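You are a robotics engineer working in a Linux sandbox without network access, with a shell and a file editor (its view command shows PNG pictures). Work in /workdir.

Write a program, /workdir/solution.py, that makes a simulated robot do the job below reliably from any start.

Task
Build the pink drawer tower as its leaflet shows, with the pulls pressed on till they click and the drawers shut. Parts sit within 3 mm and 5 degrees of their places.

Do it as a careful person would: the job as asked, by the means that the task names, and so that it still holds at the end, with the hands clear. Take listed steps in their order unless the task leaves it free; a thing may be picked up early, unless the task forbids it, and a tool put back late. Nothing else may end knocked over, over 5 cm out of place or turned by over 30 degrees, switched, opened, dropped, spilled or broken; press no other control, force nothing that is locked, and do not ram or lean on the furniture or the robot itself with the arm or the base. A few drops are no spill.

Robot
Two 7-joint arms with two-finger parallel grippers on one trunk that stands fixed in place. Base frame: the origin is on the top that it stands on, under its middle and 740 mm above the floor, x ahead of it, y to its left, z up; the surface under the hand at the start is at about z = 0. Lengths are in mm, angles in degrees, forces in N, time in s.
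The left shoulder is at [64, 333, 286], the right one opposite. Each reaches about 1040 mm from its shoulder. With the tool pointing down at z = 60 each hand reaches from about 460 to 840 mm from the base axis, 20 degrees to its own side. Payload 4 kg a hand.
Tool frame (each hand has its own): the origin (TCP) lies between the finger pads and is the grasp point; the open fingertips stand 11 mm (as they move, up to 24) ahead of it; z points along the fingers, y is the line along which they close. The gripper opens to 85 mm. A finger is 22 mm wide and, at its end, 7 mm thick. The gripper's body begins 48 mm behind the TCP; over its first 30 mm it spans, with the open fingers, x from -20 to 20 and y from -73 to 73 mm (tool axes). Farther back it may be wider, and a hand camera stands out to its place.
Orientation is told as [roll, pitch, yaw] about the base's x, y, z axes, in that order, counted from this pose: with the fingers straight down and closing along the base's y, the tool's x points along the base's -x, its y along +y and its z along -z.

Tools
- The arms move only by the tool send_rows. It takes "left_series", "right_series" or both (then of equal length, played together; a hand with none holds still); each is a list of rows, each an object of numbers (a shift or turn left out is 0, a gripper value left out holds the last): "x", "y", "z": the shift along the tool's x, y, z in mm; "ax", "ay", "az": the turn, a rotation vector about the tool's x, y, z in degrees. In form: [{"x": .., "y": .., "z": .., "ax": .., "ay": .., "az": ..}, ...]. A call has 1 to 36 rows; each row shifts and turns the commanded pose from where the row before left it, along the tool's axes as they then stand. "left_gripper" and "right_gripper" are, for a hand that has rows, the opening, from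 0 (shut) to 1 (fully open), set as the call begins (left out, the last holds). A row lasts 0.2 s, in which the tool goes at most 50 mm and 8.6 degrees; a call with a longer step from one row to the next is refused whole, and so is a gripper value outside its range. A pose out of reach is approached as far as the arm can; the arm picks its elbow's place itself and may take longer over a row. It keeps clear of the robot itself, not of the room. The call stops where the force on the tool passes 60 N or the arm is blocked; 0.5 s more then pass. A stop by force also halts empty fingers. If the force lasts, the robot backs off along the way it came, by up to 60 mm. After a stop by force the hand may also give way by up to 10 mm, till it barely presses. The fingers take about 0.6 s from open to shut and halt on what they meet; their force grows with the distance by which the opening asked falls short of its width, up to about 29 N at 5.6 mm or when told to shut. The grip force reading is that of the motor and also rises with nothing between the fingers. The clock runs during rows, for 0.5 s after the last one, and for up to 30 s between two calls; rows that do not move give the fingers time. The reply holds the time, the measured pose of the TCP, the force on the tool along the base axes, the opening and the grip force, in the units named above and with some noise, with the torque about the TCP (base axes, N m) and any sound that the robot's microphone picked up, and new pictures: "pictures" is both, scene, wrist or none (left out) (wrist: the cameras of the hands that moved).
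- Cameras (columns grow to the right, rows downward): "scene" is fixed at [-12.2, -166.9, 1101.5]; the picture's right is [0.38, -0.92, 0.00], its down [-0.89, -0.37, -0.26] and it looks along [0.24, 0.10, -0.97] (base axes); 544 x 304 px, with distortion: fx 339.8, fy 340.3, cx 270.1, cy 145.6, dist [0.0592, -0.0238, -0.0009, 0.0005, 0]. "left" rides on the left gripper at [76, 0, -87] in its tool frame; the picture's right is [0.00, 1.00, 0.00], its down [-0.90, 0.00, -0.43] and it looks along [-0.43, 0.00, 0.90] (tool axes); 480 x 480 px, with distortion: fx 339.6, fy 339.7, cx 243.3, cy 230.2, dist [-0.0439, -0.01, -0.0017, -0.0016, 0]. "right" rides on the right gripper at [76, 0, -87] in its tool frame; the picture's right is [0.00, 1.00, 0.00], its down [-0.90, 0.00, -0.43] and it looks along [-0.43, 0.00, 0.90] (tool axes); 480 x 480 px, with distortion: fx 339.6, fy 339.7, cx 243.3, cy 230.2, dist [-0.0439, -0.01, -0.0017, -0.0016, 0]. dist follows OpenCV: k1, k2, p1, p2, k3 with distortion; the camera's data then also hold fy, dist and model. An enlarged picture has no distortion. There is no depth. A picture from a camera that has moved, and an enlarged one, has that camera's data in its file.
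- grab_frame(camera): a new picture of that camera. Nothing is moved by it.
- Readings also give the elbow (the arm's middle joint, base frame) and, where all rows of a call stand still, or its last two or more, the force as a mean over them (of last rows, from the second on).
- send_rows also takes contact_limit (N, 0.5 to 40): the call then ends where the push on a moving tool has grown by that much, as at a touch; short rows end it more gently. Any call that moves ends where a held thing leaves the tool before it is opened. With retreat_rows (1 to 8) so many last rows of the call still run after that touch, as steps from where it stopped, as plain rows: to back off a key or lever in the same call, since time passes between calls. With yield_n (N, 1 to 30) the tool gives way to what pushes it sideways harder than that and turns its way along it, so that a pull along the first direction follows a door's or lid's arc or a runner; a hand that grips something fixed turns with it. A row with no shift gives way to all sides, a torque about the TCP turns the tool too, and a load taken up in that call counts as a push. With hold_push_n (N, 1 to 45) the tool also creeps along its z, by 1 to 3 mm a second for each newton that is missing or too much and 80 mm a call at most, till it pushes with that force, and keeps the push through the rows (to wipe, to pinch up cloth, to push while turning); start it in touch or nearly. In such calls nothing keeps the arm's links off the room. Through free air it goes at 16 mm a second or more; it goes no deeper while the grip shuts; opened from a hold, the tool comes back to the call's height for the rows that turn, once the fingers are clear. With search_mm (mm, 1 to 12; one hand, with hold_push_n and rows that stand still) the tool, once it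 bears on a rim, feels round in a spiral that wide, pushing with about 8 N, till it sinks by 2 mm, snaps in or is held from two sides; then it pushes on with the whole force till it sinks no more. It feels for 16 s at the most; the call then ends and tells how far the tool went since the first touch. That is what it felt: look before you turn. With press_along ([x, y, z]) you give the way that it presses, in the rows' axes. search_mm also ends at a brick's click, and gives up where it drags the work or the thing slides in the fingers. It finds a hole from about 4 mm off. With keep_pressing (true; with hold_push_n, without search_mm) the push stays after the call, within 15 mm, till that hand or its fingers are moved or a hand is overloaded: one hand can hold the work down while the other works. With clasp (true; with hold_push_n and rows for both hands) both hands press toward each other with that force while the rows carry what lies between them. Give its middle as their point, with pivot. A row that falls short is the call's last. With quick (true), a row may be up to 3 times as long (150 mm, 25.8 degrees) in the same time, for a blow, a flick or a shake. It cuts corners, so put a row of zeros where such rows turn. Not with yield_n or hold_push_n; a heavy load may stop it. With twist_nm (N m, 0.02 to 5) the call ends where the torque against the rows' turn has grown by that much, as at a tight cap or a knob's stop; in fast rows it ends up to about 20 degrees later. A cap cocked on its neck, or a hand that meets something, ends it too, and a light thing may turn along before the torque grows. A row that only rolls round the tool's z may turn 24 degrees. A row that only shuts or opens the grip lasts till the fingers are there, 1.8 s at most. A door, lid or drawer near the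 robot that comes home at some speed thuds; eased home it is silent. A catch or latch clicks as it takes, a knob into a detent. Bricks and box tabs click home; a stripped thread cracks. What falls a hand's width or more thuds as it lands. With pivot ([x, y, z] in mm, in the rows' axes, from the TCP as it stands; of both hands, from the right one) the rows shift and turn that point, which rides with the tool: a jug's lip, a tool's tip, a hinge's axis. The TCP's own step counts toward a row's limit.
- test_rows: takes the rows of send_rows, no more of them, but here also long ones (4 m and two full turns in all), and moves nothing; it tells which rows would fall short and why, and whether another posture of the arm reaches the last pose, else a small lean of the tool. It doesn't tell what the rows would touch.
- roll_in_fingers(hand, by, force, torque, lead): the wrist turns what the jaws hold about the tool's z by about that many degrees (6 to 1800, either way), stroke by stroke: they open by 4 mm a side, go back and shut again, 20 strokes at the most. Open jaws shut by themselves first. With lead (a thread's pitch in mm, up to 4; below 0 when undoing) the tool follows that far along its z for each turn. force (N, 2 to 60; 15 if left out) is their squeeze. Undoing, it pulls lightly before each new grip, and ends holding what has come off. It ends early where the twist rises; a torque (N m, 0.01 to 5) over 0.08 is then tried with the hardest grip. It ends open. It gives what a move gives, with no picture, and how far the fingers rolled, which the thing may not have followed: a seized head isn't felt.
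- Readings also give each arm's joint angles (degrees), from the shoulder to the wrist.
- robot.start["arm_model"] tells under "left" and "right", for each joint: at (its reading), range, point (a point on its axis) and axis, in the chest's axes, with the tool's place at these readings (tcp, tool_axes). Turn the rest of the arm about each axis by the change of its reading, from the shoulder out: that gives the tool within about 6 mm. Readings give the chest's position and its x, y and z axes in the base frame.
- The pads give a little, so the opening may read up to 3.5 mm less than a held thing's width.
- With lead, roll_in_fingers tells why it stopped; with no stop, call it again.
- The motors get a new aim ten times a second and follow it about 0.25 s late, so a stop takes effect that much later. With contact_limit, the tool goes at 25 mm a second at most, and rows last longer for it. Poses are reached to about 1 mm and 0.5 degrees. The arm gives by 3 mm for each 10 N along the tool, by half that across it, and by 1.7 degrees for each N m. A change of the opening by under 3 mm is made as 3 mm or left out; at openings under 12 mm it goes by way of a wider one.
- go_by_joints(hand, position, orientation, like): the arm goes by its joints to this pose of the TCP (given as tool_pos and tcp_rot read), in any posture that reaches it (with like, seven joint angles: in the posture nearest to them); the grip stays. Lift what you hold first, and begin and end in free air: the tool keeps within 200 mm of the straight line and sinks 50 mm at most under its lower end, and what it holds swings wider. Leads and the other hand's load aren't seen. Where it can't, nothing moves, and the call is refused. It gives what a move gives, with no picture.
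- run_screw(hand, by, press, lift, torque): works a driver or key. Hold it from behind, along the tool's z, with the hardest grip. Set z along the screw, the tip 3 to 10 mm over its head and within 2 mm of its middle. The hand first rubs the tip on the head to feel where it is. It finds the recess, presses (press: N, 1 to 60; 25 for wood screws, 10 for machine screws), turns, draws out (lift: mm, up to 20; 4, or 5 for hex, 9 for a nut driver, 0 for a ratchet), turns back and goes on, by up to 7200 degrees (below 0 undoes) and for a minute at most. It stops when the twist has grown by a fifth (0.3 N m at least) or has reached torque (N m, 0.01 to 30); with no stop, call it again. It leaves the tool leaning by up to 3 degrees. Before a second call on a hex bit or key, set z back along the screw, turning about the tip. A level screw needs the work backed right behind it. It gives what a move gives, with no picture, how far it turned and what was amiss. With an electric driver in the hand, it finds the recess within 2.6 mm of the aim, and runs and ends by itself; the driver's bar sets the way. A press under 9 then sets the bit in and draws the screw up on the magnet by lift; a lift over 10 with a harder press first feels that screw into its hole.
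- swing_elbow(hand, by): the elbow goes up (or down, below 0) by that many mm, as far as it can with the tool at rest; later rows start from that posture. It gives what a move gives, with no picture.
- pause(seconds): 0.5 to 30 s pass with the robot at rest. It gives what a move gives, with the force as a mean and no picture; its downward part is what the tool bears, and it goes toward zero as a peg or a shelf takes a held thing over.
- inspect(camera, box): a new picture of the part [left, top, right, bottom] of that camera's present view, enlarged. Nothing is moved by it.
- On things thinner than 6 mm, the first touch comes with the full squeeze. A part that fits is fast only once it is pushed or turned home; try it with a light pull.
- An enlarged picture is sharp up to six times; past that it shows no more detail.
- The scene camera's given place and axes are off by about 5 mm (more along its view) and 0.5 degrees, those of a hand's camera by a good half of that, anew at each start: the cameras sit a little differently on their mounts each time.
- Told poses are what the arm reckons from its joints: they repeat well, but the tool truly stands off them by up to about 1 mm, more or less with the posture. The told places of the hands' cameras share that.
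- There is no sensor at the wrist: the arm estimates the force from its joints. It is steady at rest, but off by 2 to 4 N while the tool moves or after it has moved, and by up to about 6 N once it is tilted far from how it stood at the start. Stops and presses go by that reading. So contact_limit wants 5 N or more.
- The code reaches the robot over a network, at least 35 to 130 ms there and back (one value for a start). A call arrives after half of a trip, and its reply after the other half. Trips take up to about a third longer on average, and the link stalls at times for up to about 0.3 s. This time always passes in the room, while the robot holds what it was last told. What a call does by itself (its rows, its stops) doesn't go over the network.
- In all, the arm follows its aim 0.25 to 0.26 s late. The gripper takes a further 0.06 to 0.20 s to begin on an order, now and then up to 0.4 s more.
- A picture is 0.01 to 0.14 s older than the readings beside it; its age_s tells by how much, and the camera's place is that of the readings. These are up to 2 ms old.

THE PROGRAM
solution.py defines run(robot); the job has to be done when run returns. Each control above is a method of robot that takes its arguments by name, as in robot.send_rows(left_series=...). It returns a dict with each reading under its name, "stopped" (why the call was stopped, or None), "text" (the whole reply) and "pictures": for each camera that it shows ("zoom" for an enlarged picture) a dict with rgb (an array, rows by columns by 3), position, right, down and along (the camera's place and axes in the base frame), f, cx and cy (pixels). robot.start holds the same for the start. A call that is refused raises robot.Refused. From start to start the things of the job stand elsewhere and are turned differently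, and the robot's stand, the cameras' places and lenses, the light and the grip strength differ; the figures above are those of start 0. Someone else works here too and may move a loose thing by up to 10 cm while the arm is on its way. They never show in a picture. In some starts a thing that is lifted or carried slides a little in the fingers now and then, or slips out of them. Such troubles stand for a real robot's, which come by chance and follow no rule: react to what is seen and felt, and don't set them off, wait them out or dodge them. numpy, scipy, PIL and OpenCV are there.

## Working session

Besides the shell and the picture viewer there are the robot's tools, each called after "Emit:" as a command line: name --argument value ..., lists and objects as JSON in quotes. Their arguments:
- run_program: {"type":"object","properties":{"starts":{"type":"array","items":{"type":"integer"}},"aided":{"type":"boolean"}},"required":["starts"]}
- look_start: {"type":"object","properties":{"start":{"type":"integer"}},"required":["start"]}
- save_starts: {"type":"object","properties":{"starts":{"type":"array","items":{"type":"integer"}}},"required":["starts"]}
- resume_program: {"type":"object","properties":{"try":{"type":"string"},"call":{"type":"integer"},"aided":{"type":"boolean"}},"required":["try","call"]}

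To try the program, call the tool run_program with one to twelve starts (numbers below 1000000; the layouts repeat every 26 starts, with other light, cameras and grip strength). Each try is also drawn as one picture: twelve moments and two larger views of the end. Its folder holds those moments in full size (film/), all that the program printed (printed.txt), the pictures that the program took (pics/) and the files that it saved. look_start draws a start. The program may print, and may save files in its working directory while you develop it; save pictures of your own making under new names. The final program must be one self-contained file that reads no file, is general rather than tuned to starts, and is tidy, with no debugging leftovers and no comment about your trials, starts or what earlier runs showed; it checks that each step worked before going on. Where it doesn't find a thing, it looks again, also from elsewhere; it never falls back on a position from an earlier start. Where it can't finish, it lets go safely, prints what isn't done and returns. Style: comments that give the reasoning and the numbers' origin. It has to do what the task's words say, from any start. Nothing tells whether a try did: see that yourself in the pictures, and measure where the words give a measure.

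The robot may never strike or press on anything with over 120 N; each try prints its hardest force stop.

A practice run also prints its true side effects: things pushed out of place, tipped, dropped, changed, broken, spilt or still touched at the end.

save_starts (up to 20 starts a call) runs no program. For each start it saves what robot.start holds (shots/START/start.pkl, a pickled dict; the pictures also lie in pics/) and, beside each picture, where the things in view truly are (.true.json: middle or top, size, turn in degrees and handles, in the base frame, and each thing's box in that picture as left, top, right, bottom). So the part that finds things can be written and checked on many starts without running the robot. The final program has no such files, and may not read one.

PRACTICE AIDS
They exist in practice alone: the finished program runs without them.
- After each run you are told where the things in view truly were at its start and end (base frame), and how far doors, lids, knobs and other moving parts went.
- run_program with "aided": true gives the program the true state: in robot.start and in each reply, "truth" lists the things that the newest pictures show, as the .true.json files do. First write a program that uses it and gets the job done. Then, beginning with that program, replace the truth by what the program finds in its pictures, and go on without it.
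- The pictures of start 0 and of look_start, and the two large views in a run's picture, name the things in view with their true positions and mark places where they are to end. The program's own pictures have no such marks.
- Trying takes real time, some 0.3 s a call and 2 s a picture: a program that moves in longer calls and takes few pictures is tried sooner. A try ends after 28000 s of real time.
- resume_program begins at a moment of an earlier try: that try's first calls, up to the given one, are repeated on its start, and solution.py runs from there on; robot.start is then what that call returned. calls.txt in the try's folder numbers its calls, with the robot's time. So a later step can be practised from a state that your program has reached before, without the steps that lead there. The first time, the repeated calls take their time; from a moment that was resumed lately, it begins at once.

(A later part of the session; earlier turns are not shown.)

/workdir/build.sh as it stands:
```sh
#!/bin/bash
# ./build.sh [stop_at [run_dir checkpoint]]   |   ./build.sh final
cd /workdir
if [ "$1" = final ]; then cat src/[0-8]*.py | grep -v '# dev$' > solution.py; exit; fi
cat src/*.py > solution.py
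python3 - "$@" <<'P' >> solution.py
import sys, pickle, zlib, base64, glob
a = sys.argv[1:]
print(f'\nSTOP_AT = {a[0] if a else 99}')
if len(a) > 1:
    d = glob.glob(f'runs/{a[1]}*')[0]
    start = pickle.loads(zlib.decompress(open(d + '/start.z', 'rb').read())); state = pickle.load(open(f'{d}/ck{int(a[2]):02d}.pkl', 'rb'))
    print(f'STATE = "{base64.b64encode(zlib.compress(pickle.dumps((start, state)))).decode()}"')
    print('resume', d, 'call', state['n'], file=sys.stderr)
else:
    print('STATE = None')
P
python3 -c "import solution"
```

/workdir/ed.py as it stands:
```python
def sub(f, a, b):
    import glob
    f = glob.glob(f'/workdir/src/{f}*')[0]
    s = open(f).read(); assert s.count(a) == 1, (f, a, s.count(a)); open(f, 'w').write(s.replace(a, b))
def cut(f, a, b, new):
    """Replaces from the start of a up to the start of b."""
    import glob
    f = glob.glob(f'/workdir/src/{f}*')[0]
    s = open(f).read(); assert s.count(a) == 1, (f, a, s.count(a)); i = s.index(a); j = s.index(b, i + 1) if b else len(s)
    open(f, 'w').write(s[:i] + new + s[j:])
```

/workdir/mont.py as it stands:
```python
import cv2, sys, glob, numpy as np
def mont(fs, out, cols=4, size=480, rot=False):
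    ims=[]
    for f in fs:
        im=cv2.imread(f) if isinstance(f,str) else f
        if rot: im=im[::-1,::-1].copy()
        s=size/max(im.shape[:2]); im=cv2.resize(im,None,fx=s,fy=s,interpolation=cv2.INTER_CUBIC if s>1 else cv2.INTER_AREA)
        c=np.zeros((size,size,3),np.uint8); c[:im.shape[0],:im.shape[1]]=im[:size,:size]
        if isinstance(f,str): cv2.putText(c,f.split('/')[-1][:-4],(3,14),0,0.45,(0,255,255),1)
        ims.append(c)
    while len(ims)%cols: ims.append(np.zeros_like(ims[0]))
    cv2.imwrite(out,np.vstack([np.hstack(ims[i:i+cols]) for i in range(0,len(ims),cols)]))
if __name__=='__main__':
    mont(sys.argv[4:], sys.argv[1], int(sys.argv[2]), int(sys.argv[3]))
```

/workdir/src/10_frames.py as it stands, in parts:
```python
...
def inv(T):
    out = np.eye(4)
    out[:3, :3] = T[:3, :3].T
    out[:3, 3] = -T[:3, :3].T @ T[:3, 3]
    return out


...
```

```bash
cd /workdir && cat src/65_survey.py src/66_track.py src/70_hands.py src/80_job.py src/90_dev.py dev.py
```

```text
# ------------------------------------------------------------------ the first look round


def look_at(arm, points):
    """A picture of these points, enlarged if they fill only part of the view."""
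    uv = arm.foresee(arm.pose).project(points)
    middle, half = (uv.min(0) + uv.max(0)) / 2, max(np.ptp(uv, axis=0).max() / 2 + 10, 40)
    if half > 170:
        return arm.snap()
    middle = np.clip(middle, half, arm.sample.size - half - 1)
    return arm.snap(np.r_[middle - half, middle + half])


def around(part, margin=12.0):
    return apply(part.pose, corners((part.shape.bounds + np.outer([-1, 1], [margin, margin, 0]))[None])[0])


class Scout:
    """Finds the parts and keeps track of them."""

    PITCH, HEIGHT = 170.0, 420.0  # pictures from this height and this far apart show each spot steeply about three times

    def __init__(self, pilot):
        self.pilot, self.world, self.rig = pilot, pilot.world, pilot.rig
        self.nodes = np.array([(x, y, 0) for x in 140 + self.PITCH * np.arange(4) for y in self.PITCH * np.arange(-5, 6)])

    def tour(self, nodes):
        """Pictures of these spots, each arm taking those on its side."""
        pictures = []
        for arm in sorted(self.rig.arms, key=lambda a: a in self.pilot.parked):
            mine = [n for n in nodes if (n[1] > 0) == (arm.chain.shoulder[1] > 0)]
            while mine:
                node = mine.pop(int(np.argmin([norm(n - arm.aim[:3, 3]) for n in mine])))
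                if self.world.relief.near_table(node):
                    looker = self.pilot.view([arm], node, self.HEIGHT) or self.pilot.view([self.rig.other(arm)], node, self.HEIGHT)
                    if looker:
                        pictures.append(looker.snap())
                        self.world.relief.carve(pictures[-1], self.world.parts)
        return pictures

    def missing(self):
        return [kind for kind in KIT if sum(p.kind == kind for p in self.world.parts) < KIT[kind]]

    def survey(self):
        """Looks round the hands' first places, then round each part found, and farther out while any is missing."""
        world, start = self.world, self.rig.robot.start
        hints, reach, todo = np.array([arm.pose[:3, 3] * [1, 1, 0] for arm in self.rig.arms]), 260, self.nodes
        overviews = [Picture(start['pictures']['scene'])]
        self.pilot.unfold()
        overviews.append(Picture(self.rig.robot.grab_frame(camera='scene')['pictures']['scene']))
        pictures = [arm.snap() for arm in self.rig.arms]
        for picture in overviews + pictures:
            world.relief.carve(picture, [], 2)
        while reach < 700:
            near = norm(todo[:, None] - hints).min(1) < reach
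            fresh, todo = self.tour(todo[near]), todo[~near]
            pictures += fresh
            if fresh and self.missing():
                world.parts += search(self.missing(), pictures, world.parts, *self.bounds(pictures))
                log('found', collections.Counter(p.kind for p in world.parts))  # dev
            if not fresh and not self.missing():
                break
            hints = np.array([p.middle * [1, 1, 0] for p in world.parts] or hints)
            reach = 150 if fresh else reach + self.PITCH
        for arm in self.rig.arms:
            self.calibrate(arm)
        # Now that the cameras' places are known, the same pictures tell more.
        for picture in pictures:
            picture.mount = picture.arm.mount
        for part in world.parts:
            part.pose = fit_resting(part, best_views(pictures, part, 3), world.solids([part])).pose
        world.parts += search(self.missing(), pictures, world.parts, *self.bounds(pictures))
        dividers = [p for p in world.parts if p.kind == 'divider']
        world.parts += [find_board(dividers, pictures)] if dividers else []
        world.relief = Relief(self.rig)
        for picture in overviews:
            world.relief.carve(picture, [], 5)
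        for picture in pictures:
            world.relief.carve(picture, world.parts)
        world.parts += [Part('rack', flat(*p.pose[:2, 3], 0, yaw_of(p.pose))) for p in world.parts if p.kind == 'wall']
        for part in world.parts:
            world.relief.clear_under(part)
        log_world(world)  # dev

    @staticmethod
    def bounds(pictures):
        spots = np.array([p.on_level(p.size * [0.5, 0.35], 0)[:2] for p in pictures])
        return np.maximum(spots.min(0) - 220, [-40, -1000]), spots.max(0) + 220

    def calibrate(self, arm):
        """Finds how the camera really sits on the hand, from views of one plate with the hand turned four ways."""
        plates = [p for p in self.world.parts if p.kind in ('base', 'shelf', 'top', 'drawer')]
        for plate in sorted(plates, key=lambda p: abs(arm.chain.polar(p.pose)[1] - 430) + abs(p.pose[0, 3] - 320) + 80 * (p.kind == 'drawer'))[:3]:
            pictures, poses = [], []
            while len(poses) < 4 and self.pilot.view([arm], plate.middle, 230, unlike=poses):
                poses.append(arm.pose)
                pictures.append(look_at(arm, around(plate, 15)))
            trials = [[fit_resting(p, [picture], reach=9, loose=True) for picture in pictures] for p in turnings(plate)]
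            fits = [f for f in max(trials, key=lambda t: sum(map(merit, t))) if f.match > 0.3]
            log('calibrate', arm.name, plate.kind, [round(sum(map(merit, t))) for t in trials], [round(f.match, 2) for f in fits])  # dev
            if len(fits) >= 3:
                arm.mount, (plate.pose,) = fit_mount([fits])
                log('  mount', np.round(six_of(arm.mount), 2), 'plate', np.round(six_of(plate.pose), 2))  # dev
                return
        raise Setback(f'the {arm.name} camera could not be calibrated')


# ------------------------------------------------------------------ close looks

SURE = 0.4  # a close look at a part that is there finds more than this share of its edges, a wrong guess less


class Watch:
    """Measures parts from near by, and finds again those that have gone."""

    def __init__(self, scout):
        self.scout, self.pilot, self.world = scout, scout.pilot, scout.world

    def lookout(self, arm, tool, members, pose, others, least):
        """Takes the hand, turned as `tool`, to a place near that pose from which the camera sees most of the members."""
        terrain = self.world.terrain(tool[:3, 3], 460, 2.0)
        away = unit((tool[:3, :3] @ [-1, 0, -0.3]) * [1, 1, 0])
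        back = unit(Z - tool[:3, 2])
        offsets = np.array([a * away + b * np.cross(Z, away) + c * back / back[2]
                            for a in (0, 35, 70) for b in (-45, 0, 45) for c in least + np.array([0, 35, 75])])
        poses = np.array([shift(*offset) @ tool for offset in offsets])
        fit = (terrain.headroom(poses, arm.points, 6) > 12) & (self.world.reach(arm, poses)[1] > 3)
        worths = []
        for offset, at in zip(offsets[fit], poses[fit]):
            load = [(at @ arm.grasp, arm.held.shape.boxes)] if arm.held else []
            o = Outline(members, pose, arm.foresee(at), others + load)
            worths.append(np.log(1 + o.weight @ np.sqrt(o.scale)) - norm(offset) / 400)
        for k in np.argsort(worths)[::-1][:3]:
            with contextlib.suppress(Setback):
                return self.pilot.go(arm, poses[fit][k], tool)
        self.pilot.go(arm, self.pilot.above(arm, tool, least + 30), tool)

    def refit(self, part, pictures, loose=False):
        """Corrects a part's pose from close pictures; False if they don't show it there."""
        others = self.world.solids([part])
        angle = 24 if part.kind == 'pull' else 6
        fits = [fit_resting(p, pictures, others, 8, angle, loose) for p in turnings(part)]
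        fit = max(fits, key=merit)
        log_fit('see_' + part.kind, fit)  # dev
        log('    merits', [round(merit(f)) for f in fits], 'moved', np.round(six_of(inv(part.pose) @ fit.pose), 1))  # dev
        if fit.match > SURE:
            part.pose = fit.pose
        return fit.match > SURE

    def study(self, part):
        """Two close looks from different sides, which tell how a part lies even if it leans on something."""
        pictures, poses, arms = [], [], self.world.rig.arms
        while len(poses) < 2:
            arm = self.pilot.view(arms, part.middle, 150 + part.shape.radius, unlike=poses)
            if arm is None:
                break
            arms = [arm]
            poses.append(arm.pose)
            pictures.append(look_at(arm, around(part)))
        return bool(pictures) and self.refit(part, pictures, loose=True)

    def examine(self, part, arm, tool):
        """A look at a part on the way to taking it."""
        self.lookout(arm, tool, part.members, part.pose, self.world.solids([part]), 70)
        return self.refit(part, [look_at(arm, around(part))])

    def refind(self, part):
        """Looks for a part that isn't where it was: near by first, then all over the table."""
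        world, centre, pictures = self.world, part.middle * [1, 1, 0], []
        known = [p for p in world.parts if p is not part and p.kind in KIT]
        nodes = sorted(self.scout.nodes, key=lambda n: norm(n - centre))
        for spots in ([centre, centre], nodes[:4], nodes[4:12], nodes[12:]):
            poses = []
            for spot in spots:
                arm = world.relief.near_table(spot) and self.pilot.view(world.rig.arms, spot, 360, unlike=poses[-1:])
                if arm:
                    poses.append(arm.pose)
                    pictures.append(arm.snap())
            for found in search([part.kind], pictures, known, *self.scout.bounds(pictures)) if pictures else []:
                log('  refound', part.kind, np.round(six_of(part.pose)), '->', np.round(six_of(found.pose)))  # dev
                part.pose = found.pose
                return
        raise Setback(f'a {part.kind} is nowhere to be seen')

    def in_hand(self, arm, picture):
        """Measures how the held part sits. The pads leave it free only to slide between them and to turn about their line."""
        part, tool = arm.held, arm.pose
        pads = tool @ shift(z=tip_ahead(arm.width) - 8)
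        fit = Fit(part.members, tool @ arm.grasp, [picture], (3, 0.5, 3, 0.7, 4, 0.7), (), pads, {0: (6, 1), 2: (6, 1), 4: (8, 2)})
        log_fit('hand_' + part.kind, fit)  # dev
        log('    slid', np.round(six_of(inv(pads) @ fit.pose @ inv(tool @ arm.grasp) @ pads), 2))  # dev
        if fit.match > 0.35:
            arm.grasp = inv(tool) @ fit.pose
        return fit.match > 0.35

    def frame(self):
        """The tower's pink parts, which are pegged together, as members of one group with the base's pose."""
        tower = self.world.tower
        return [(p.shape, inv(tower[0].pose) @ p.pose) for p in tower if p.shape.colour == 'pink'][-7:]

    def locate(self, pictures, load=()):
        """Measures where the tower stands now; it is light and slides at any touch."""
        world, base = self.world, self.world.tower[0]
        others = world.solids([p for p in world.tower if p.shape.colour == 'pink']) + list(load)
        level = flat(*base.pose[:2, 3], 0, yaw_of(base.pose))
        fit = Fit(self.frame(), level, pictures, (20, 20, 0.7, 0.25, 0.25, 20), others, spans={0: (8, 1.5), 1: (8, 1.5), 5: (5, 1)})
        log_fit('tower', fit)  # dev
        log('    tower moved', np.round(six_of(inv(base.pose) @ fit.pose), 2))  # dev
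        if fit.match < 0.35:
            return False
        motion = fit.pose @ inv(base.pose)
        for part in world.tower:
            part.pose = tidy(motion @ part.pose)
        return True


# ------------------------------------------------------------------ taking and putting

TOUCH = 8.0  # N; the force reading wanders by up to 4 N while the arm moves


class Seat:
    """Where a part belongs: at `place` in the frame of the part `host`, or turned by one of `turns` from there.
    It meets its guides `entry` mm above."""

    def __init__(self, kind, host, place, entry, turns=(0,)):
        self.kind, self.host, self.entry = kind, host, entry
        self.places = [place @ turn(Z, a) for a in turns]

    @property
    def goals(self):
        return [self.host.pose @ place for place in self.places]

    def miss(self, pose):
        """The shift and the turn by which a pose is off its place."""
        return min((six_of(inv(goal) @ pose) for goal in self.goals), key=lambda six: norm(six[3:]))


class Hands:
    def __init__(self, watch):
        self.watch, self.pilot, self.world = watch, watch.pilot, watch.world

    def take(self, part, plan):
        """Lifts a part; False if the close look shows it otherwise than the plan had it."""
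        arm, before = plan.arm, part.pose
        if not self.watch.examine(part, arm, before @ plan.grip):
            self.watch.refind(part)
            return False
        change = six_of(inv(before) @ part.pose)
        if norm(change[:3]) > 6 or norm(change[3:]) > 10:
            return False
        tool = part.pose @ plan.grip
        above = self.pilot.above(arm, tool)
        self.pilot.go(arm, above, tool)
        arm.send([arm.aim] * 2, opening_for(plan.width))
        arm.settle(above, 0.6, 0.5)
        stopped = arm.slide(tool[:3, 3] - above[:3, 3], contact_limit=TOUCH)
        if stopped and arm.pose[2, 3] > tool[2, 3] + 1.5:
            arm.line(above)
            raise Setback(f'the fingers met something over the {part.kind}')
        arm.settle(tool, 0.6, 0.5)
        arm.fingers(0)
        if not -4 < arm.opening - plan.width < 1.5:
            arm.fingers(opening_for(plan.width))
            arm.line(above)
            raise Setback(f'the fingers missed the {part.kind}')
        # The fingers have centred the part between them.
        off = apply(inv(arm.pose), tool[:3, 3])
        arm.held, arm.width, arm.grasp = part, plan.width, shift(y=-off[1]) @ inv(arm.pose) @ part.pose
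        arm.slide(16 * Z, 4)
        arm.line(self.pilot.above(arm, arm.aim, 10))
        return True

    def release(self, arm):
        part, arm.held = arm.held, None
        part.pose = arm.pose @ arm.grasp
        arm.fingers(opening_for(arm.width))
        arm.line(self.pilot.above(arm, arm.aim))

    def put(self, arm, seat, k):
        """Sets the held part into its seat."""
        world, watch, part = self.world, self.watch, arm.held
        pinks = [p for p in world.tower if p.shape.colour == 'pink']
        members, skip = (seat.host.members, [seat.host]) if seat.host.kind == 'drawer' else (watch.frame(), pinks)
        watch.lookout(arm, seat.goals[k] @ inv(arm.grasp), members, seat.host.pose, world.solids(skip), seat.entry + 25)
        picture = arm.snap()
        near = look_at(arm, apply(arm.pose @ arm.grasp, corners(part.shape.bounds[None] + [[-8], [8]])[0])) if part.kind == 'pull' else picture
        if not watch.in_hand(arm, near):
            raise Setback('not in hand')
        load = [(arm.pose @ arm.grasp, part.shape.boxes)]
        if not watch.locate([picture], load):
            raise Setback('no tower')
        if seat.host.kind == 'drawer':
            fit = Fit(members, seat.host.pose, [picture], (0.5, 3, 0.3, 0.2, 0.2, 0.5), world.solids(skip) + load, spans={1: (6, 1)})
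            log_fit('host', fit)  # dev
            log('    drawer moved', np.round(six_of(inv(seat.host.pose) @ fit.pose), 2))  # dev
            seat.host.pose = fit.pose
        out = dict(drawer=6.0, pull=2.5).get(part.kind, 0.0)
        tool = seat.goals[k] @ shift(y=-out) @ inv(arm.grasp)
        hover = shift(z=seat.entry + 3) @ tool
        self.pilot.go(arm, self.pilot.above(arm, hover, 12), tool)
        arm.line(hover, 12)
        if part.kind == 'pull':
            hover = shift(*seat.goals[k][:3, 1] * out) @ hover
            arm.line(hover)
        arm.settle(hover)
        arm.slide(-(seat.entry + 3 + 6) * Z, 3, contact_limit=TOUCH)
        log('    seat', np.round(six_of(inv(seat.goals[k]) @ arm.pose @ arm.grasp), 2))  # dev
        if part.kind == 'drawer':
            arm.slide(0.7 * Z)
            arm.slide(seat.host.pose[:3, 1] * (out + 0.5), 2, contact_limit=TOUCH)
        log('    seat', np.round(six_of(inv(seat.goals[k]) @ arm.pose @ arm.grasp), 2))  # dev
        self.release(arm)
        if part.kind == 'pull':
            tips = [seat.goals[k] @ flat(0, -6.5, 10.5 + tip_ahead(0), yaw) @ DOWN for yaw in (90, -90)]
            tip = min(tips, key=lambda t: norm(rotvec(inv(t) @ arm.aim)))
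            arm.send(between(arm.aim, shift(z=35) @ tip, 10, 4), 0)
            arm.line(shift(z=9) @ tip); arm.settle(shift(z=9) @ tip)
            arm.snap([140, 120, 340, 320])
            arm.slide(-12 * Z, 3, contact_limit=TOUCH)
            for n in range(9):
                arm.slide(-1.5 * Z)
                log('    seat', np.round(six_of(inv(tip) @ arm.pose), 2))
                arm.snap([140, 120, 340, 320])
            arm.slide(50 * Z)

    def check(self, arm, part, seat):
        """Looks whether the part sits in its place."""
        world, watch = self.world, self.watch
        watch.lookout(arm, arm.aim, part.members, part.pose, world.solids([part]), 25)
        picture = arm.snap()
        watch.locate([picture])
        near = look_at(arm, around(part)) if part.kind == 'pull' else picture
        fit = Fit(part.members, part.pose, [near], (3, 3, 3, 3, 3, 3), world.solids([part]), spans={0: (4, 1), 1: (4, 1), 2: (6, 1.5)})
        log_fit('check_' + part.kind, fit)  # dev
        log('    CHECK', part.kind, np.round(seat.miss(fit.pose), 2))  # dev
        part.pose = fit.pose


# ------------------------------------------------------------------ the job


class Job:
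    def __init__(self, robot):
        self.rig = Rig(robot)
        self.world = World(self.rig)
        self.pilot = Pilot(self.world)
        self.scout = Scout(self.pilot)
        self.watch = Watch(self.scout)
        self.hands = Hands(self.watch)

    def seat(self, step):
        """The seat of the leaflet's next part."""
        tower = self.world.tower
        level, n = divmod(step, 6)
        z = 9 + 43 * level
        if level == 3:
            return Seat('cup', tower[0], shift(0, 22, 135), 11, range(0, 360, 60))
        if n < 2:
            return Seat('wall', tower[0], shift(PEG_X * (2 * n - 1), 0, z), 6.5, (0, 180))
        if n == 2:
            return Seat('drawer', tower[0], shift(0, -1, z), 49)
        if n == 5:
            return Seat('shelf' if level < 2 else 'top', tower[0], shift(0, 0, z + 35), 14)
        drawer = [p for p in tower if p.kind == 'drawer'][-1]
        if n == 3:
            return Seat('pull', drawer, shift(0, -60, 14), 8.5)
        return Seat('divider', drawer, shift(0, 0, 4), 26, (0, 180))

    def install(self, seat):
        world, hands = self.world, self.hands
        front = apply(world.tower[0].pose, [0, -70, 0])
        for part in sorted((p for p in world.loose if p.kind == seat.kind), key=lambda p: norm(p.middle - front)):
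            if part.kind == 'pull':
                self.watch.study(part)
            for _ in range(3):
                plan = plan_grip(world, part, part.pose, seat.goals)
                if plan is None:
                    break
                log('PLAN', part.kind, np.round(part.middle), plan.arm.name, 'width', plan.width, 'worth', round(plan.worth, 2),  # dev
                    'leans', round(lean_of(part.pose @ plan.grip)), round(lean_of(seat.goals[plan.goal] @ plan.grip)))  # dev
                if hands.take(part, plan):
                    hands.put(plan.arm, seat, plan.goal)
                    hands.check(plan.arm, part, seat)
                    if part.kind != 'drawer':
                        part.pose = seat.goals[plan.goal]
                    world.tower.append(part)
                    return
        raise Setback(f'no {seat.kind} could be taken')

    def build(self):
        world = self.world
        if not world.tower:
            self.scout.survey()
            world.tower = [p for p in world.parts if p.kind == 'base']
            self.watch.study(world.tower[0])
        while len(world.tower) < 20:
            checkpoint(self)  # dev
            self.install(self.seat(len(world.tower) - 1))


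import time, pickle, traceback
_T0, _LOG, _N = time.time(), [], [0, 0, 0.0]
np.set_printoptions(suppress=True, linewidth=200)

def log(*a):
    if not _LOG: _LOG.append(open('log.txt', 'w'))
    print(f'[{time.time() - _T0:4.0f} {_N[2]:5.0f}]', *a, file=_LOG[0], flush=True)

def log_call(rig, name, arguments):
    _N[0] += 1; r = rig.reply; _N[2] = r.get('t', 0)
    hand = arguments.get('hand') or ('left' if 'left_series' in arguments else 'right')
    opts = {k: (round(v, 2) if isinstance(v, float) else v) for k, v in arguments.items() if not k.endswith('series') and k not in ('hand', 'like', 'position', 'orientation')}
    extra = {k: v for k, v in r.items() if k not in ('text', 'pictures', 'stopped', 't') and not k.startswith(('left', 'right', 'chest', 'hardest', 'stops so'))}
    log('   .', name[:5], hand[0], len(arguments.get(hand + '_series', [])), opts or '', r[hand + '_tool_pos'], r[hand + '_tcp_rot'], 'F', r[hand + '_force'], 'w', r[hand + '_gripper_width'],
        'q', np.round(r[hand + '_joint angles']).astype(int).tolist(), extra or '', ('STOP ' + r['stopped']) if r['stopped'] else '')
    known = ('t:', 'left_', 'right_', 'chest ')
    for line in r['text'].splitlines():
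        if line.strip() and not any(k in line for k in ('joints allow', 'so far', 'row 1')) and not line.startswith(known) and line != r['stopped']: log('   TEXT', line[:300])

def log_world(world):
    for p in world.parts: log('  part', p.kind, np.round(p.pose[:3, 3], 1), round(yaw_of(p.pose), 1), round(tilt_of(p.pose), 1), round(float(getattr(p, 'match', 0)), 2))
    h = world.terrain((400, 0), 700, 2.0).heights
    v = np.interp(h, [0, 12, 50, 100, 300, 2000], [0, 50, 110, 160, 225, 255]).astype(np.uint8)
    cv2.imwrite('terrain.png', cv2.applyColorMap(np.ascontiguousarray(v.T[::-1, ::-1]), cv2.COLORMAP_TURBO)[140:590])

def log_fit(name, *fits):
    _N[1] += 1
    ims = {}
    for fit in fits:
        for o, targets, w in fit.pairs:
            p = o.picture
            im = ims.setdefault(id(p), cv2.resize(p.rgb[:, :, ::-1], None, fx=1.5, fy=1.5, interpolation=cv2.INTER_CUBIC))
            trust = w / edge_weights(o, 1.0)
            for uv, t in zip(o.uv, trust):
                cv2.circle(im, tuple(np.round(((uv + .5) * 1.5 - .5) * 8).astype(int)), 7, (0, 255, 0) if t > 0.3 else (255, 80, 0), -1, cv2.LINE_AA, 3)
    for k, im in enumerate(ims.values()): cv2.imwrite(f'f{_N[1]:03d}_{name}{k}.jpg', im, [cv2.IMWRITE_JPEG_QUALITY, 88])
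    log(f'  fit f{_N[1]:03d} {name}', *[f'match {f.match:.2f} seen {f.seen:.0f} doubt {np.round(f.doubt, 2)}' for f in fits])

class Counted:
    """Counts the robot's calls, as calls.txt does."""
    def __init__(self, robot, start, n): self._r, self.start, self.n, self.Refused = robot, start, n, robot.Refused
    def __getattr__(self, name):
        def f(**k):
            self.n += 1
            return getattr(self._r, name)(**k)
        return f

def checkpoint(job):
    w, rig = job.world, job.rig
    state = dict(parts=[(p.kind, p.pose) for p in w.parts], tower=[w.parts.index(p) for p in w.tower], heights=w.relief.heights,
                 arms=[(a.mount, a.aim, a in job.pilot.parked) for a in rig.arms], n=rig.robot.n)
    pickle.dump(state, open(f'ck{len(w.tower):02d}.pkl', 'wb'))
    log(f'=== checkpoint {len(w.tower)} at call {rig.robot.n}')
    if len(w.tower) >= STOP_AT: raise SystemExit

def run(robot):
    if STATE:
        import base64, zlib
        start, state = pickle.loads(zlib.decompress(base64.b64decode(STATE)))
        start = {**start, **{k: v for k, v in robot.start.items() if k != 'pictures'}}
        job = Job(Counted(robot, start, state['n'])); w = job.world
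        w.parts = [Part(*p) for p in state['parts']]; w.tower = [w.parts[k] for k in state['tower']]; w.relief.heights = state['heights']
        for a, (mount, aim, parked) in zip(job.rig.arms, state['arms']):
            a.mount, a.aim, a.told_camera = mount, aim, start['told'][a.name]
            if parked: job.pilot.parked.add(a)
    else:
        start = robot.start
        job = Job(Counted(robot, start, 0))
    small = {**start, 'pictures': {k: {**v, 'rgb': 0 * np.asarray(v['rgb'])} for k, v in start['pictures'].items()}, 'told': {a.name: a.told_camera for a in job.rig.arms}}
    import zlib
    open('start.z', 'wb').write(zlib.compress(pickle.dumps(small)))
    try:
        job.build()
    except SystemExit:
        pass
    except Exception:
        log(traceback.format_exc()); print(traceback.format_exc()[-500:])
import json, glob, cv2, numpy as np, os
import solution as S
def load(path, mount=np.eye(4)):
    d = json.load(open(path[:-4] + '.json')); d['rgb'] = cv2.imread(path)[:, :, ::-1].copy()
    return S.Picture(d, mount)
def overlay(pic, members, pose, others=(), k=2, img=None):
    im = cv2.resize(pic.rgb[:, :, ::-1], None, fx=k, fy=k, interpolation=cv2.INTER_CUBIC) if img is None else img
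    o = S.Outline(members, pose, pic, others)
    if len(o.uv):
        off, tr = S.pull_of_edges(o, 1.0)
        for uv, t in zip(o.uv, tr):
            cv2.circle(im, tuple(np.round(((uv + .5) * k - .5)*8).astype(int)), 8, (0, 255, 0) if t > 0.35 else (255, 80, 0), -1, cv2.LINE_AA, 3)
    return im
def one(kind): return [(S.SHAPES[kind], np.eye(4))]
def state(run, k):
    import pickle, zlib
    d = glob.glob(f'runs/{run}*')[0]; st = pickle.load(open(f'{d}/ck{k:02d}.pkl', 'rb'))
    class R: pass
    r = R(); r.start = pickle.loads(zlib.decompress(open(d + '/start.z', 'rb').read())); r.Refused = KeyError
    job = S.Job(r); w = job.world
    w.parts = [S.Part(*p) for p in st['parts']]; w.tower = [w.parts[i] for i in st['tower']]; w.relief.heights = st['heights']
    for a, (m, aim, _) in zip(job.rig.arms, st['arms']): a.mount, a.aim, a.told_camera = m, aim, r.start['told'][a.name]
    return job
def shot(job, run, name, side=1, opening=20):
    arm = job.rig.arms[side]; p = load(glob.glob(f'runs/{run}*/pics/{name}*.png')[0], arm.mount)
    p.blinds = [(p.told @ S.inv(arm.told_camera), S.finger_boxes(opening))]; return p
np.set_printoptions(suppress=True, linewidth=200, precision=2)
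```

```bash
cd /workdir && ls runs && ls runs/015*/ | head -80 && ./build.sh 5 015 4
```

```text
003_start21
004_start21
005_start21
006_start21
007_start21
008_start18
008_start21
009_start0
009_start1
009_start10
009_start11
009_start2
009_start3
009_start4
009_start5
009_start6
009_start7
009_start8
009_start9
010_start12
010_start13
010_start14
010_start15
010_start16
010_start17
010_start19
010_start20
010_start22
010_start23
010_start24
010_start25
011_start15
011_start18
011_start8
012_start21
013_start18
014_start18
015_start21
016_start21
017_start21
calls.txt
ck01.pkl
ck02.pkl
ck03.pkl
ck04.pkl
ck05.pkl
ck06.pkl
ck07.pkl
f001_see_base0.jpg
f001_see_base1.jpg
f002_see_wall0.jpg
f003_hand_wall0.jpg
f004_tower0.jpg
f005_tower0.jpg
f006_check_wall0.jpg
f007_see_wall0.jpg
f008_hand_wall0.jpg
f009_tower0.jpg
f010_tower0.jpg
f011_check_wall0.jpg
f012_see_drawer0.jpg
f013_hand_drawer0.jpg
f014_tower0.jpg
f015_tower0.jpg
f016_check_drawer0.jpg
f017_see_pull0.jpg
f017_see_pull1.jpg
f018_see_pull0.jpg
f018_see_pull1.jpg
f019_see_pull0.jpg
f019_see_pull1.jpg
f020_see_pull0.jpg
f021_hand_pull0.jpg
f022_tower0.jpg
f023_host0.jpg
f024_tower0.jpg
f025_check_pull0.jpg
f026_see_divider0.jpg
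f027_hand_divider0.jpg
f028_tower0.jpg
f029_host0.jpg
f030_tower0.jpg
f031_check_divider0.jpg
f032_see_shelf0.jpg
f033_hand_shelf0.jpg
f034_tower0.jpg
f035_tower0.jpg
f036_check_shelf0.jpg
film
film.png
log.txt
pics
printed.txt
solution.py
start.z
terrain.pngresume runs/015_start21 call 171
```

View /workdir/start0/pics/000_scene.png

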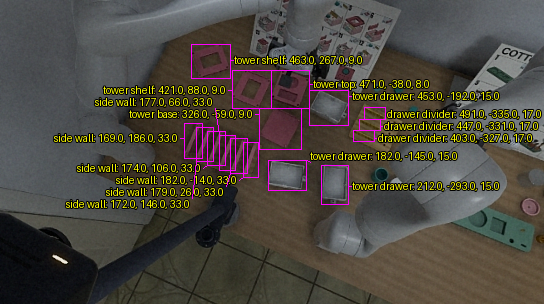

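```bash
cd /workdir && cat t7.py && cat t3.py | head -60 && cat data.py && ./lg -c 015 4 4 | cut -c1-170
```

```text
import data, cv2, numpy as np, solution as S, sys, time, pickle
for n in map(int, sys.argv[1:]):
    wide, zoom = data.survey(n); P = data.parts(n); t0 = time.time()
    found = S.search(list(S.KIT), wide, [], np.array([0, -650.]), np.array([800, 750.]))
    out = []
    for k, T in P:
        c = [f for f in found if f.kind == k and S.norm(f.pose[:2, 3] - T[:2, 3]) < 10]
        if not c: out.append(f'MISS {k}'); continue
        d = S.wrap(S.yaw_of(c[0].pose) - S.yaw_of(T), 180 if k in ('wall', 'divider') else 360)
        if abs(d) > 3: out.append(f'{k} yaw {d:.0f}')
    print(n, f'{time.time()-t0:.0f}s', len(found), out, {k: [round(float(f.match), 2) for f in found if f.kind == k] for k in S.KIT}, flush=True)
    pickle.dump([(f.kind, f.pose) for f in found], open(f'tmp/found{n}.pkl', 'wb'))
from dev import *
from mont import mont
import pickle
np.set_printoptions(suppress=True, precision=2, linewidth=150)
Z = sorted(glob.glob('runs/005_start21/pics/*zoom.png'))
P = [load(z) for z in Z]
D = S.D
D.update(win_x=24, win_y=36, tray_x=32.5, tray_y0=-44, tray_y1=-12, well_r=22.2, stop_w=35.7, peg_r=2.5, hole_r=3.0, dr_r=4.5, dr_t=2.8, dr_y=54, lug_y=-65, lug_z1=14, lug_r=2.6, pull_x=13)
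def mk(kind): return [(getattr(S, 'make_'+kind)(), np.eye(4))]
def fits(kind, T, idx): return [S.Fit(mk(kind), T, [P[i]], [9,9,3,.5,.5,9], spans={0:(8,1),1:(8,1),2:(4,2)}) for i in idx]
mL, mR = pickle.load(open('tmp/m005.pkl','rb'))
mR, Tr = S.fit_mount([fits('drawer', S.flat(460,-195,0,-90), (10,11))]); print(S.six_of(mR), S.six_of(Tr[0]))
for p in P[:14]: p.mount = mR
for p in P[14:]: p.mount = mL
def tri(obs):
    A = np.zeros((3,3)); b = np.zeros(3)
    for i,u,v in obs:
        r = P[i].ray(np.array([u*1.2+.1, v*1.2+.1])); M = np.eye(3)-np.outer(r,r); A += M; b += M @ P[i].pose[:3,3]
    return np.linalg.solve(A,b)
a = tri([(4,67,111),(5,67,172),(6,289,115),(7,130,351)]); b = tri([(4,192,258),(5,194,296),(6,141,229),(7,265,254)])
c = tri([(4,98,89),(5,97,117),(6,311,110),(7,108,296)]); d = tri([(4,220,232),(5,221,243),(7,244,194)])
s = tri([(5,160,145),(7,176,209)])
print(a,b,c,d,s, S.norm(a-b), S.norm(c-d), S.norm(a-c), S.norm(b-d), S.unit(a-c))
ez = S.unit((a-c)+(b-d)); ex = S.unit(b-a+d-c); ex = S.unit(ex-ez*(ex@ez)); ey = np.cross(ez, ex)
T = np.eye(4); T[:3,:3] = np.c_[ex,ey,ez]; T[:3,3] = (c+d)/2 - 5.5*ey; print(ey, S.apply(S.inv(T), s))
def score(kind, views):
    m = mk(kind); s = 0
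    for p, T in views:
        o = S.Outline(m, T, p); off, tr = S.pull_of_edges(o, W); s += tr @ o.weight - 0.3*o.weight.sum()
    return s
def tune(kind, groups, keys, spread=[.5,.5,.5,.2,.2,.5]):
    global W
    for it in range(3):
        views = []; W = (2, 1.4, 1)[it]
        for g in groups:
            f = S.Fit(mk(kind), g[0], [P[i] for i in g[1]], [9,9,3,5,5,9]); g[0] = f.pose
            views += [(P[i], S.Fit(mk(kind), f.pose, [P[i]], spread).pose) for i in g[1]]
        for k in keys:
            v0 = D[k]; vs = v0 + np.arange(-5, 6) * (0.3, 0.15, 0.1)[it] * (0.4 if 'bevel' in k else 1)
            sc = []
            for v in vs: D[k] = v; sc.append(score(kind, views) if v > 0 or not ('bevel' in k or k.endswith('_r')) else -1e9)
            D[k] = round(float(vs[np.argmax(sc)]), 2)
    print(kind, {k: D[k] for k in keys}, [S.six_of(g[0]) for g in groups], round(f.match, 2))
    return views
T = S.Fit(mk('pull'), T, [P[i] for i in (4,5,6,7)], [9,9,3,5,5,9], spans={0:(2,.3),1:(2,.3),2:(2,.3)}).pose
G = [[T, (4,5,6,7)]]
for _ in range(3): v = tune('pull', G, ['pull_front','pull_x','pull_back','pull_h','pull_r','stem_r','stem','pull_bevel'])
print([S.tilt_of(g[0]) for g in G], G[0][0])
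ims = [overlay(a, mk('pull'), b) for a,b in v]
v = tune('base', [[S.flat(297.3,-73.5,0,5.5), (14,15)]], ['base_t','plate_r','peg_r','base_peg','stop_w','stop_y','bevel'])
v = tune('shelf', [[S.flat(456.5,57.6,0,-98.6), (18,19)]], ['shelf_t','win_x','win_y','hole_r','plate_r','bevel','stop_y']); ims.append(overlay(v[1][0], mk('shelf'), v[1][1]))
v = tune('top', [[S.flat(435.7,-77.5,0,4), (16,17)]], ['tray_x','tray_y0','tray_y1','well_y','well_r','hole_r','bevel'])
v = tune('drawer', [[Tr[0], (10,11,12,13)]], ['dr_x','dr_y','dr_r','dr_t','lug_x','lug_y','lug_z0','lug_z1','lug_hole','lug_r','dr_bevel']); ims += [overlay(a, mk('drawer'), b) for a,b in v[1:2]]
v = tune('wall', [[S.flat(304.4,262.5,8,-114), (21,)]], ['wall_h','wall_bevel','peg_r'])
mont(ims, 'tmp/a.png', 3, 480)
import glob, pickle, json, cv2, numpy as np, os
import solution as S, dev
def rundir(n):
    for p in ('008', '009', '010'):
        d = f'runs/{p}_start{n}'
        if os.path.exists(d + '/meta.pkl'): return d
def survey(n):
    d = rundir(n)
    meta, good = pickle.load(open(d + '/meta.pkl', 'rb'))
    fs = sorted(f for f in glob.glob(d + '/pics/*.png') if not os.path.basename(f).startswith('000'))
    wide, zoom = [], []
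    for f, (arm, told, blinds, box) in zip(fs, meta):
        p = dev.load(f); p.blinds = blinds; p.arm = arm; p.file = f
        (wide if box is None else zoom).append(p)
    return wide, zoom
def truth(n):
    out = {}
    for f in glob.glob(f'shots/{n}/pics/*.true.json'):
        t = json.load(open(f))
        for k in (t if isinstance(t, list) else t.get('things', t)):
            out[(k['name'], tuple(np.round(k['centre'])))] = k
    return list(out.values())
def start(n): return pickle.load(open(f'shots/{n}/start.pkl', 'rb'))

KINDS={'tower base':'base','side wall':'wall','tower drawer':'drawer','drawer divider':'divider','tower shelf':'shelf','tower top':'top','brush cup':'cup'}
def parts(n):
    out=[]
    for t in truth(n):
        k=KINDS.get(t['name'])
        if k is None: continue
        T=S.flat(*t['centre'][:2], t['foot_top_z'][0], t['yaw'])
        if k=='drawer': T=T@S.shift(0,5.5,0)
        out.append((k,T))
    return out
[ 179 336] === checkpoint 4 at call 171
[ 181 345] . send_ r 36 [381.0, -258.6, 104.1] [-0.1, -0.4, -151.8] F [0.0, -0.4, -0.1] w 14.0 q [18, 22, 8, 125, -5, 34, 21] 
[ 182 350] . send_ r 24 [373.2, -355.9, 104.6] [0.0, 0.0, 96.9] F [0.6, 0.5, -0.7] w 14.0 q [26, 23, 40, 128, -26, 36, -50] 
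[ 183 353] . go_by r 0 [374.1, -355.6, 104.9] [0.3, 0.1, 97.0] F [0.6, 0.5, -2.3] w 14.0 q [-3, 20, 2, 127, -1, 33, -77] 
[ 184 356] . send_ r 11 [364.0, -385.9, 81.4] [0.0, -0.2, 59.9] F [0.3, -0.3, -0.3] w 14.0 q [-2, 24, 11, 130, -10, 27, -98] 
[ 185 359] . send_ r 13 [330.9, -386.3, 81.3] [-0.1, 0.1, 119.9] F [1.9, 0.2, 0.5] w 14.0 q [-18, 21, -7, 135, 6, 24, -55] 
[ 186 359] fit f017 see_pull match 0.67 seen 222 doubt [0.25 0.12 0.54 1.14 1.82 0.79]
[ 186 359] merits [93, -39, -26, -38, 2, -37, -14, -31] moved [-0.7 1.5 -0.8 0.8 -1.6 0.3]
[ 189 364] . send_ r 12 [519.6, -342.4, 82.4] [-0.4, 0.1, 140.1] F [0.4, 0.5, -1.5] w 14.0 q [-9, 37, -11, 102, 9, 42, -46] 
[ 190 369] . send_ r 18 [571.7, -342.4, 83.2] [0.2, -0.3, 40.3] F [0.2, -0.5, 0.6] w 14.0 q [8, 42, 16, 91, -15, 49, -126] 
[ 192 369] fit f018 see_pull match 0.42 seen 237 doubt [0.21 0.1 0.44 1.03 2.03 0.76]
[ 192 369] merits [39, -32, -24, -26, -3, -36, -27, -37] moved [ 0.3 1. 1.1 -0.1 -0.4 1.2]
[ 195 376] . send_ r 21 [640.4, -360.8, 72.1] [-0.2, 14.0, 160.0] F [2.3, 0.8, -0.3] w 14.0 q [-7, 44, -10, 92, 21, 34, -36] 
[ 196 378] . send_ r 5 [643.1, -373.9, 73.2] [0.7, 11.7, 174.9] F [0.2, 0.3, -0.2] w 14.0 q [-14, 46, -18, 88, 22, 38, -19] 
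[ 196 380] . go_by r 0 [643.3, -373.8, 71.1] [1.0, 11.5, 174.8] F [0.4, 1.0, -0.5] w 14.0 q [-4, 44, 0, 89, 2, 36, -4] 
[ 197 383] . send_ r 12 [648.8, -412.0, 71.4] [0.2, 13.9, -140.0] F [-0.7, 0.3, -1.3] w 14.0 q [-26, 49, -23, 83, 9, 42, 46] 
[ 198 383] fit f019 see_pull match 0.39 seen 219 doubt [0.24 0.13 1.08 1.27 1.9 0.88]
[ 198 383] merits [32, -36, -18, -30, -6, -33, -20, -35] moved [-1.4 0.5 1.3 -1.4 -1.6 0.6]
[ 199 383] PLAN pull [ 689. -379. 5.] right width 26.0 worth -2.56 leans 15 15
[ 201 391] . send_ r 28 [644.0, -333.6, 96.8] [0.0, -15.3, 89.1] F [0.6, -1.3, -2.0] w 14.0 q [-3, 50, 10, 72, -26, 64, -68] 
[ 203 391] fit f020 see_pull match 0.42 seen 112 doubt [0.29 0.24 0.8 0.2 0.2 1.4 ]
[ 203 391] merits [19, -19, -14, -17, -4, -18, -6, -16] moved [-1.5 0.4 0. -0. 0. 0.1]
[ 203 395] . send_ r 12 [686.8, -394.7, 97.5] [0.0, -15.3, 89.1] F [-0.6, -0.1, -0.7] w 14.0 q [-9, 57, 11, 56, -25, 73, -67] 
[ 204 396] . send_ r 2 {'right_gripper': 0.42} [686.6, -394.5, 97.3] [0.0, -15.4, 89.1] F [-0.7, 0.1, -1.0] w 35.9 q [-9, 57, 11, 56, -26, 73, -67] 
[ 204 397] . send_ r 2 [686.7, -394.5, 97.1] [0.0, -15.4, 89.6] F [-0.7, 0.1, -1.3] w 35.9 q [-9, 57, 11, 56, -25, 74, -67] 
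[ 205 400] . send_ r 3 {'contact_limit': 8.0} [687.6, -394.6, 26.4] [0.0, -15.4, 89.6] F [0.5, -1.0, -0.6] w 35.9 q [-9, 62, 10, 58, -26, 66, -64] 
[ 205 401] . send_ r 2 [686.8, -394.3, 27.7] [0.0, -15.3, 89.6] F [0.6, -0.8, -0.5] w 35.9 q [-9, 62, 10, 59, -26, 66, -64] 
[ 205 402] . send_ r 2 [687.7, -394.8, 27.8] [0.0, -15.3, 89.6] F [0.0, -0.7, -1.0] w 35.9 q [-9, 62, 10, 58, -26, 66, -64] 
[ 206 403] . send_ r 2 [686.9, -393.3, 26.5] [0.0, -15.4, 89.1] F [-0.5, -0.5, -0.6] w 35.9 q [-9, 62, 10, 59, -27, 66, -64] 
[ 206 404] . send_ r 2 [687.0, -394.7, 26.7] [0.0, -15.4, 89.6] F [0.3, -1.4, -0.1] w 35.9 q [-9, 62, 10, 58, -26, 66, -64] 
[ 207 406] . send_ r 4 {'right_gripper': 0.0} [687.0, -394.7, 26.8] [0.0, -15.4, 89.6] F [0.1, -1.5, -0.5] w 25.9 q [-9, 62, 10, 58, -26, 66, -64] 
[ 207 408] . send_ r 4 [686.7, -394.9, 43.3] [0.0, -15.3, 89.6] F [0.8, -0.4, 0.8] w 25.9 q [-9, 61, 11, 58, -26, 68, -65] 
[ 208 408] . send_ r 1 [686.8, -394.3, 52.8] [0.1, -15.3, 89.6] F [0.0, -1.0, -0.8] w 25.9 q [-9, 60, 11, 58, -26, 69, -65] 
[ 211 415] . send_ r 30 [345.0, -91.9, 118.2] [0.8, 14.8, 95.9] F [1.7, 0.3, -0.8] w 25.9 q [63, 31, 21, 108, 1, 53, -129] 
[ 212 415] fit f021 hand_pull match 0.46 seen 69 doubt [0.98 0.45 1.26 0.65 2.55 0.64]
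[ 212 415] slid [-0.94 -0.02 -0.47 -0.08 2.02 0.09]
[ 212 415] fit f022 tower match 0.51 seen 520 doubt [0.2 0.2 0.34 0.21 0.22 0.14]
[ 212 415] tower moved [ 0.31 -0.17 -0.2 0.02 0.02 0.28]
[ 212 415] fit f023 host match 0.40 seen 471 doubt [0.2 0.15 0.28 0.19 0.19 0.23]
[ 212 415] drawer moved [-1.98 -0.15 -0.02 -0.03 0.1 -0.06]
[ 213 417] . send_ r 3 [302.7, -141.7, 90.6] [0.6, 13.0, 95.9] F [0.8, -0.1, -1.0] w 25.9 q [62, 28, 21, 123, 1, 40, -128] 
[ 214 418] . send_ r 3 [303.3, -142.1, 62.2] [0.6, 13.0, 95.9] F [1.6, -0.5, -0.3] w 25.9 q [60, 31, 18, 124, 1, 34, -129] 
[ 214 419] . send_ r 2 [303.1, -142.5, 62.1] [0.7, 12.3, 95.9] F [1.1, -0.3, -0.4] w 25.9 q [59, 31, 18, 124, 0, 34, -128] 
[ 214 420] . send_ r 2 [303.1, -142.4, 62.1] [0.6, 13.0, 95.9] F [0.1, 0.1, -1.2] w 25.9 q [60, 31, 18, 124, 1, 34, -129] 
[ 215 421] . send_ r 2 [303.2, -142.4, 62.1] [1.0, 12.7, 96.5] F [-0.3, 0.5, -0.7] w 25.9 q [60, 31, 18, 124, 1, 34, -128] 
[ 215 422] . send_ r 2 [303.4, -142.1, 63.1] [0.5, 12.6, 96.0] F [-0.2, 0.5, -1.2] w 25.9 q [60, 31, 18, 124, 1, 34, -128] 
[ 216 424] . send_ r 7 {'contact_limit': 8.0} [303.6, -141.4, 55.1] [0.6, 12.6, 96.0] F [1.7, 2.0, 0.1] w 25.9 q [60, 32, 18, 124, 0, 33, -128] {'stopped in row 5 (right 
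[ 216 424] seat [ 0.5 0.85 5.4 0.1 -0.09 -0.02]
[ 219 426] . send_ r 10 {'hold_push_n': 30, 'press_along': [-0.21814324139654254, -0.010219589646448188, 0.9758632518034827]} [304.0, -144.7, 40.3] [0.4, 12.4, 95.7] F [0
[ 219 426] TEXT heard: snap
[ 219 426] seat [ 0.88 -2.44 -9.34 0.3 -0.28 -0.28]
[ 221 429] . send_ r 4 {'right_gripper': 0.42} [304.0, -144.9, 41.6] [0.3, 12.5, 95.7] F [1.2, 0.9, -1.4] w 35.9 q [59, 34, 18, 126, 0, 30, -128] 
[ 221 430] . send_ r 2 [302.5, -141.7, 76.6] [0.3, 12.4, 95.7] F [0.9, 0.3, -1.6] w 35.9 q [61, 29, 19, 124, 1, 36, -128] 
[ 222 431] . send_ r 2 [303.2, -138.8, 101.6] [0.3, 12.4, 95.7] F [0.3, 1.1, -0.9] w 35.9 q [62, 26, 20, 122, 2, 41, -129] 
[ 222 433] . send_ r 3 [255.2, -111.4, 111.2] [0.2, 12.5, 95.7] F [0.0, 0.3, -0.8] w 35.9 q [71, 24, 19, 123, 1, 44, -138] 
[ 223 433] fit f024 tower match 0.57 seen 533 doubt [0.2 0.22 0.37 0.22 0.23 0.14]
[ 223 433] tower moved [-0.69 0.49 0.21 0.04 -0.07 -0.42]
[ 224 433] fit f025 check_pull match 0.52 seen 97 doubt [0.63 0.27 1.56 1.6 2.37 1.04]
[ 224 433] CHECK pull [ 4.09 0.15 -6.82 0.14 -1.35 -0.4 ]
```

```bash
cd /workdir && python3 - <<'E'
from ed import *
sub('66', "(3, 0.5, 3, 0.7, 4, 0.7), (), pads", "(3, 0.5, 3, 1.5, 4, 1.5), (), pads")
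sub('66', """        if fit.match > 0.35:
            arm.grasp = inv(tool) @ fit.pose
        return fit.match > 0.35""", """        if fit.match > 0.2:
            arm.grasp = inv(tool) @ fit.pose
        return fit.match > 0.2""")
sub('66', "(0.5, 3, 0.3, 0.2, 0.2, 0.5)", "(0.5, 3, 0.3, 0.2, 0.2, 0.5)") if False else None
sub('70', "(0.5, 3, 0.3, 0.2, 0.2, 0.5)", "(2, 3, 0.3, 0.2, 0.2, 1)")
E
./build.sh 5 015 4
```

```text
resume runs/015_start21 call 171
```

Emit:
resume_program --try "015_start21" --call 171

```text
start 21: the program ran to its end; ended at 445 s after 71 calls; force stops 0; side effects: none; picture: runs/018_start21/film.png
truly, at the start (base frame, mm): tower base middle [296.0, -73.0, 9.0], turned 6.0 degrees; side wall middle [222.0, 79.0, 33.0], turned -114.0 degrees; side wall middle [238.0, 116.0, 33.0], turned -114.0 degrees; tower drawer middle [313.0, -194.0, 15.0], turned 87.0 degrees; drawer divider middle [411.0, -324.0, 17.0], turned -90.0 degrees; tower shelf middle [455.0, 58.0, 9.0], turned -98.0 degrees; side wall middle [254.0, 153.0, 33.0], turned -114.0 degrees; side wall middle [270.0, 189.0, 33.0], turned -114.0 degrees; tower drawer middle [289.0, -305.0, 15.0], turned -90.0 degrees; drawer divider middle [455.0, -324.0, 17.0], turned -90.0 degrees; tower shelf middle [496.0, 310.0, 9.0], turned 138.0 degrees; side wall middle [287.0, 226.0, 33.0], turned -114.0 degrees; side wall middle [303.0, 262.0, 33.0], turned -114.0 degrees; tower drawer middle [454.0, -195.0, 15.0], turned -90.0 degrees; drawer divider middle [499.0, -324.0, 17.0], turned -90.0 degrees; tower top middle [435.0, -77.0, 8.0], turned 4.0 degrees
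truly, at the end (base frame, mm): tower base middle [297.0, -72.0, 9.0], turned 5.0 degrees; side wall middle [252.0, -76.0, 34.0], turned -175.0 degrees; side wall middle [342.0, -68.0, 34.0], turned -174.0 degrees; tower drawer middle [297.0, -79.0, 24.0], turned 5.0 degrees; drawer divider middle [411.0, -324.0, 17.0], turned -90.0 degrees; tower shelf middle [455.0, 58.0, 9.0], turned -98.0 degrees; side wall middle [254.0, 153.0, 33.0], turned -114.0 degrees; side wall middle [270.0, 189.0, 33.0], turned -114.0 degrees; tower drawer middle [289.0, -305.0, 15.0], turned -90.0 degrees; drawer divider middle [455.0, -324.0, 17.0], turned -90.0 degrees; tower shelf middle [496.0, 310.0, 9.0], turned 138.0 degrees; side wall middle [287.0, 226.0, 33.0], turned -114.0 degrees; side wall middle [303.0, 262.0, 33.0], turned -114.0 degrees; tower drawer middle [454.0, -195.0, 15.0], turned -90.0 degrees; drawer divider middle [499.0, -324.0, 17.0], turned -90.0 degrees; tower top middle [435.0, -77.0, 8.0], turned 4.0 degrees
```

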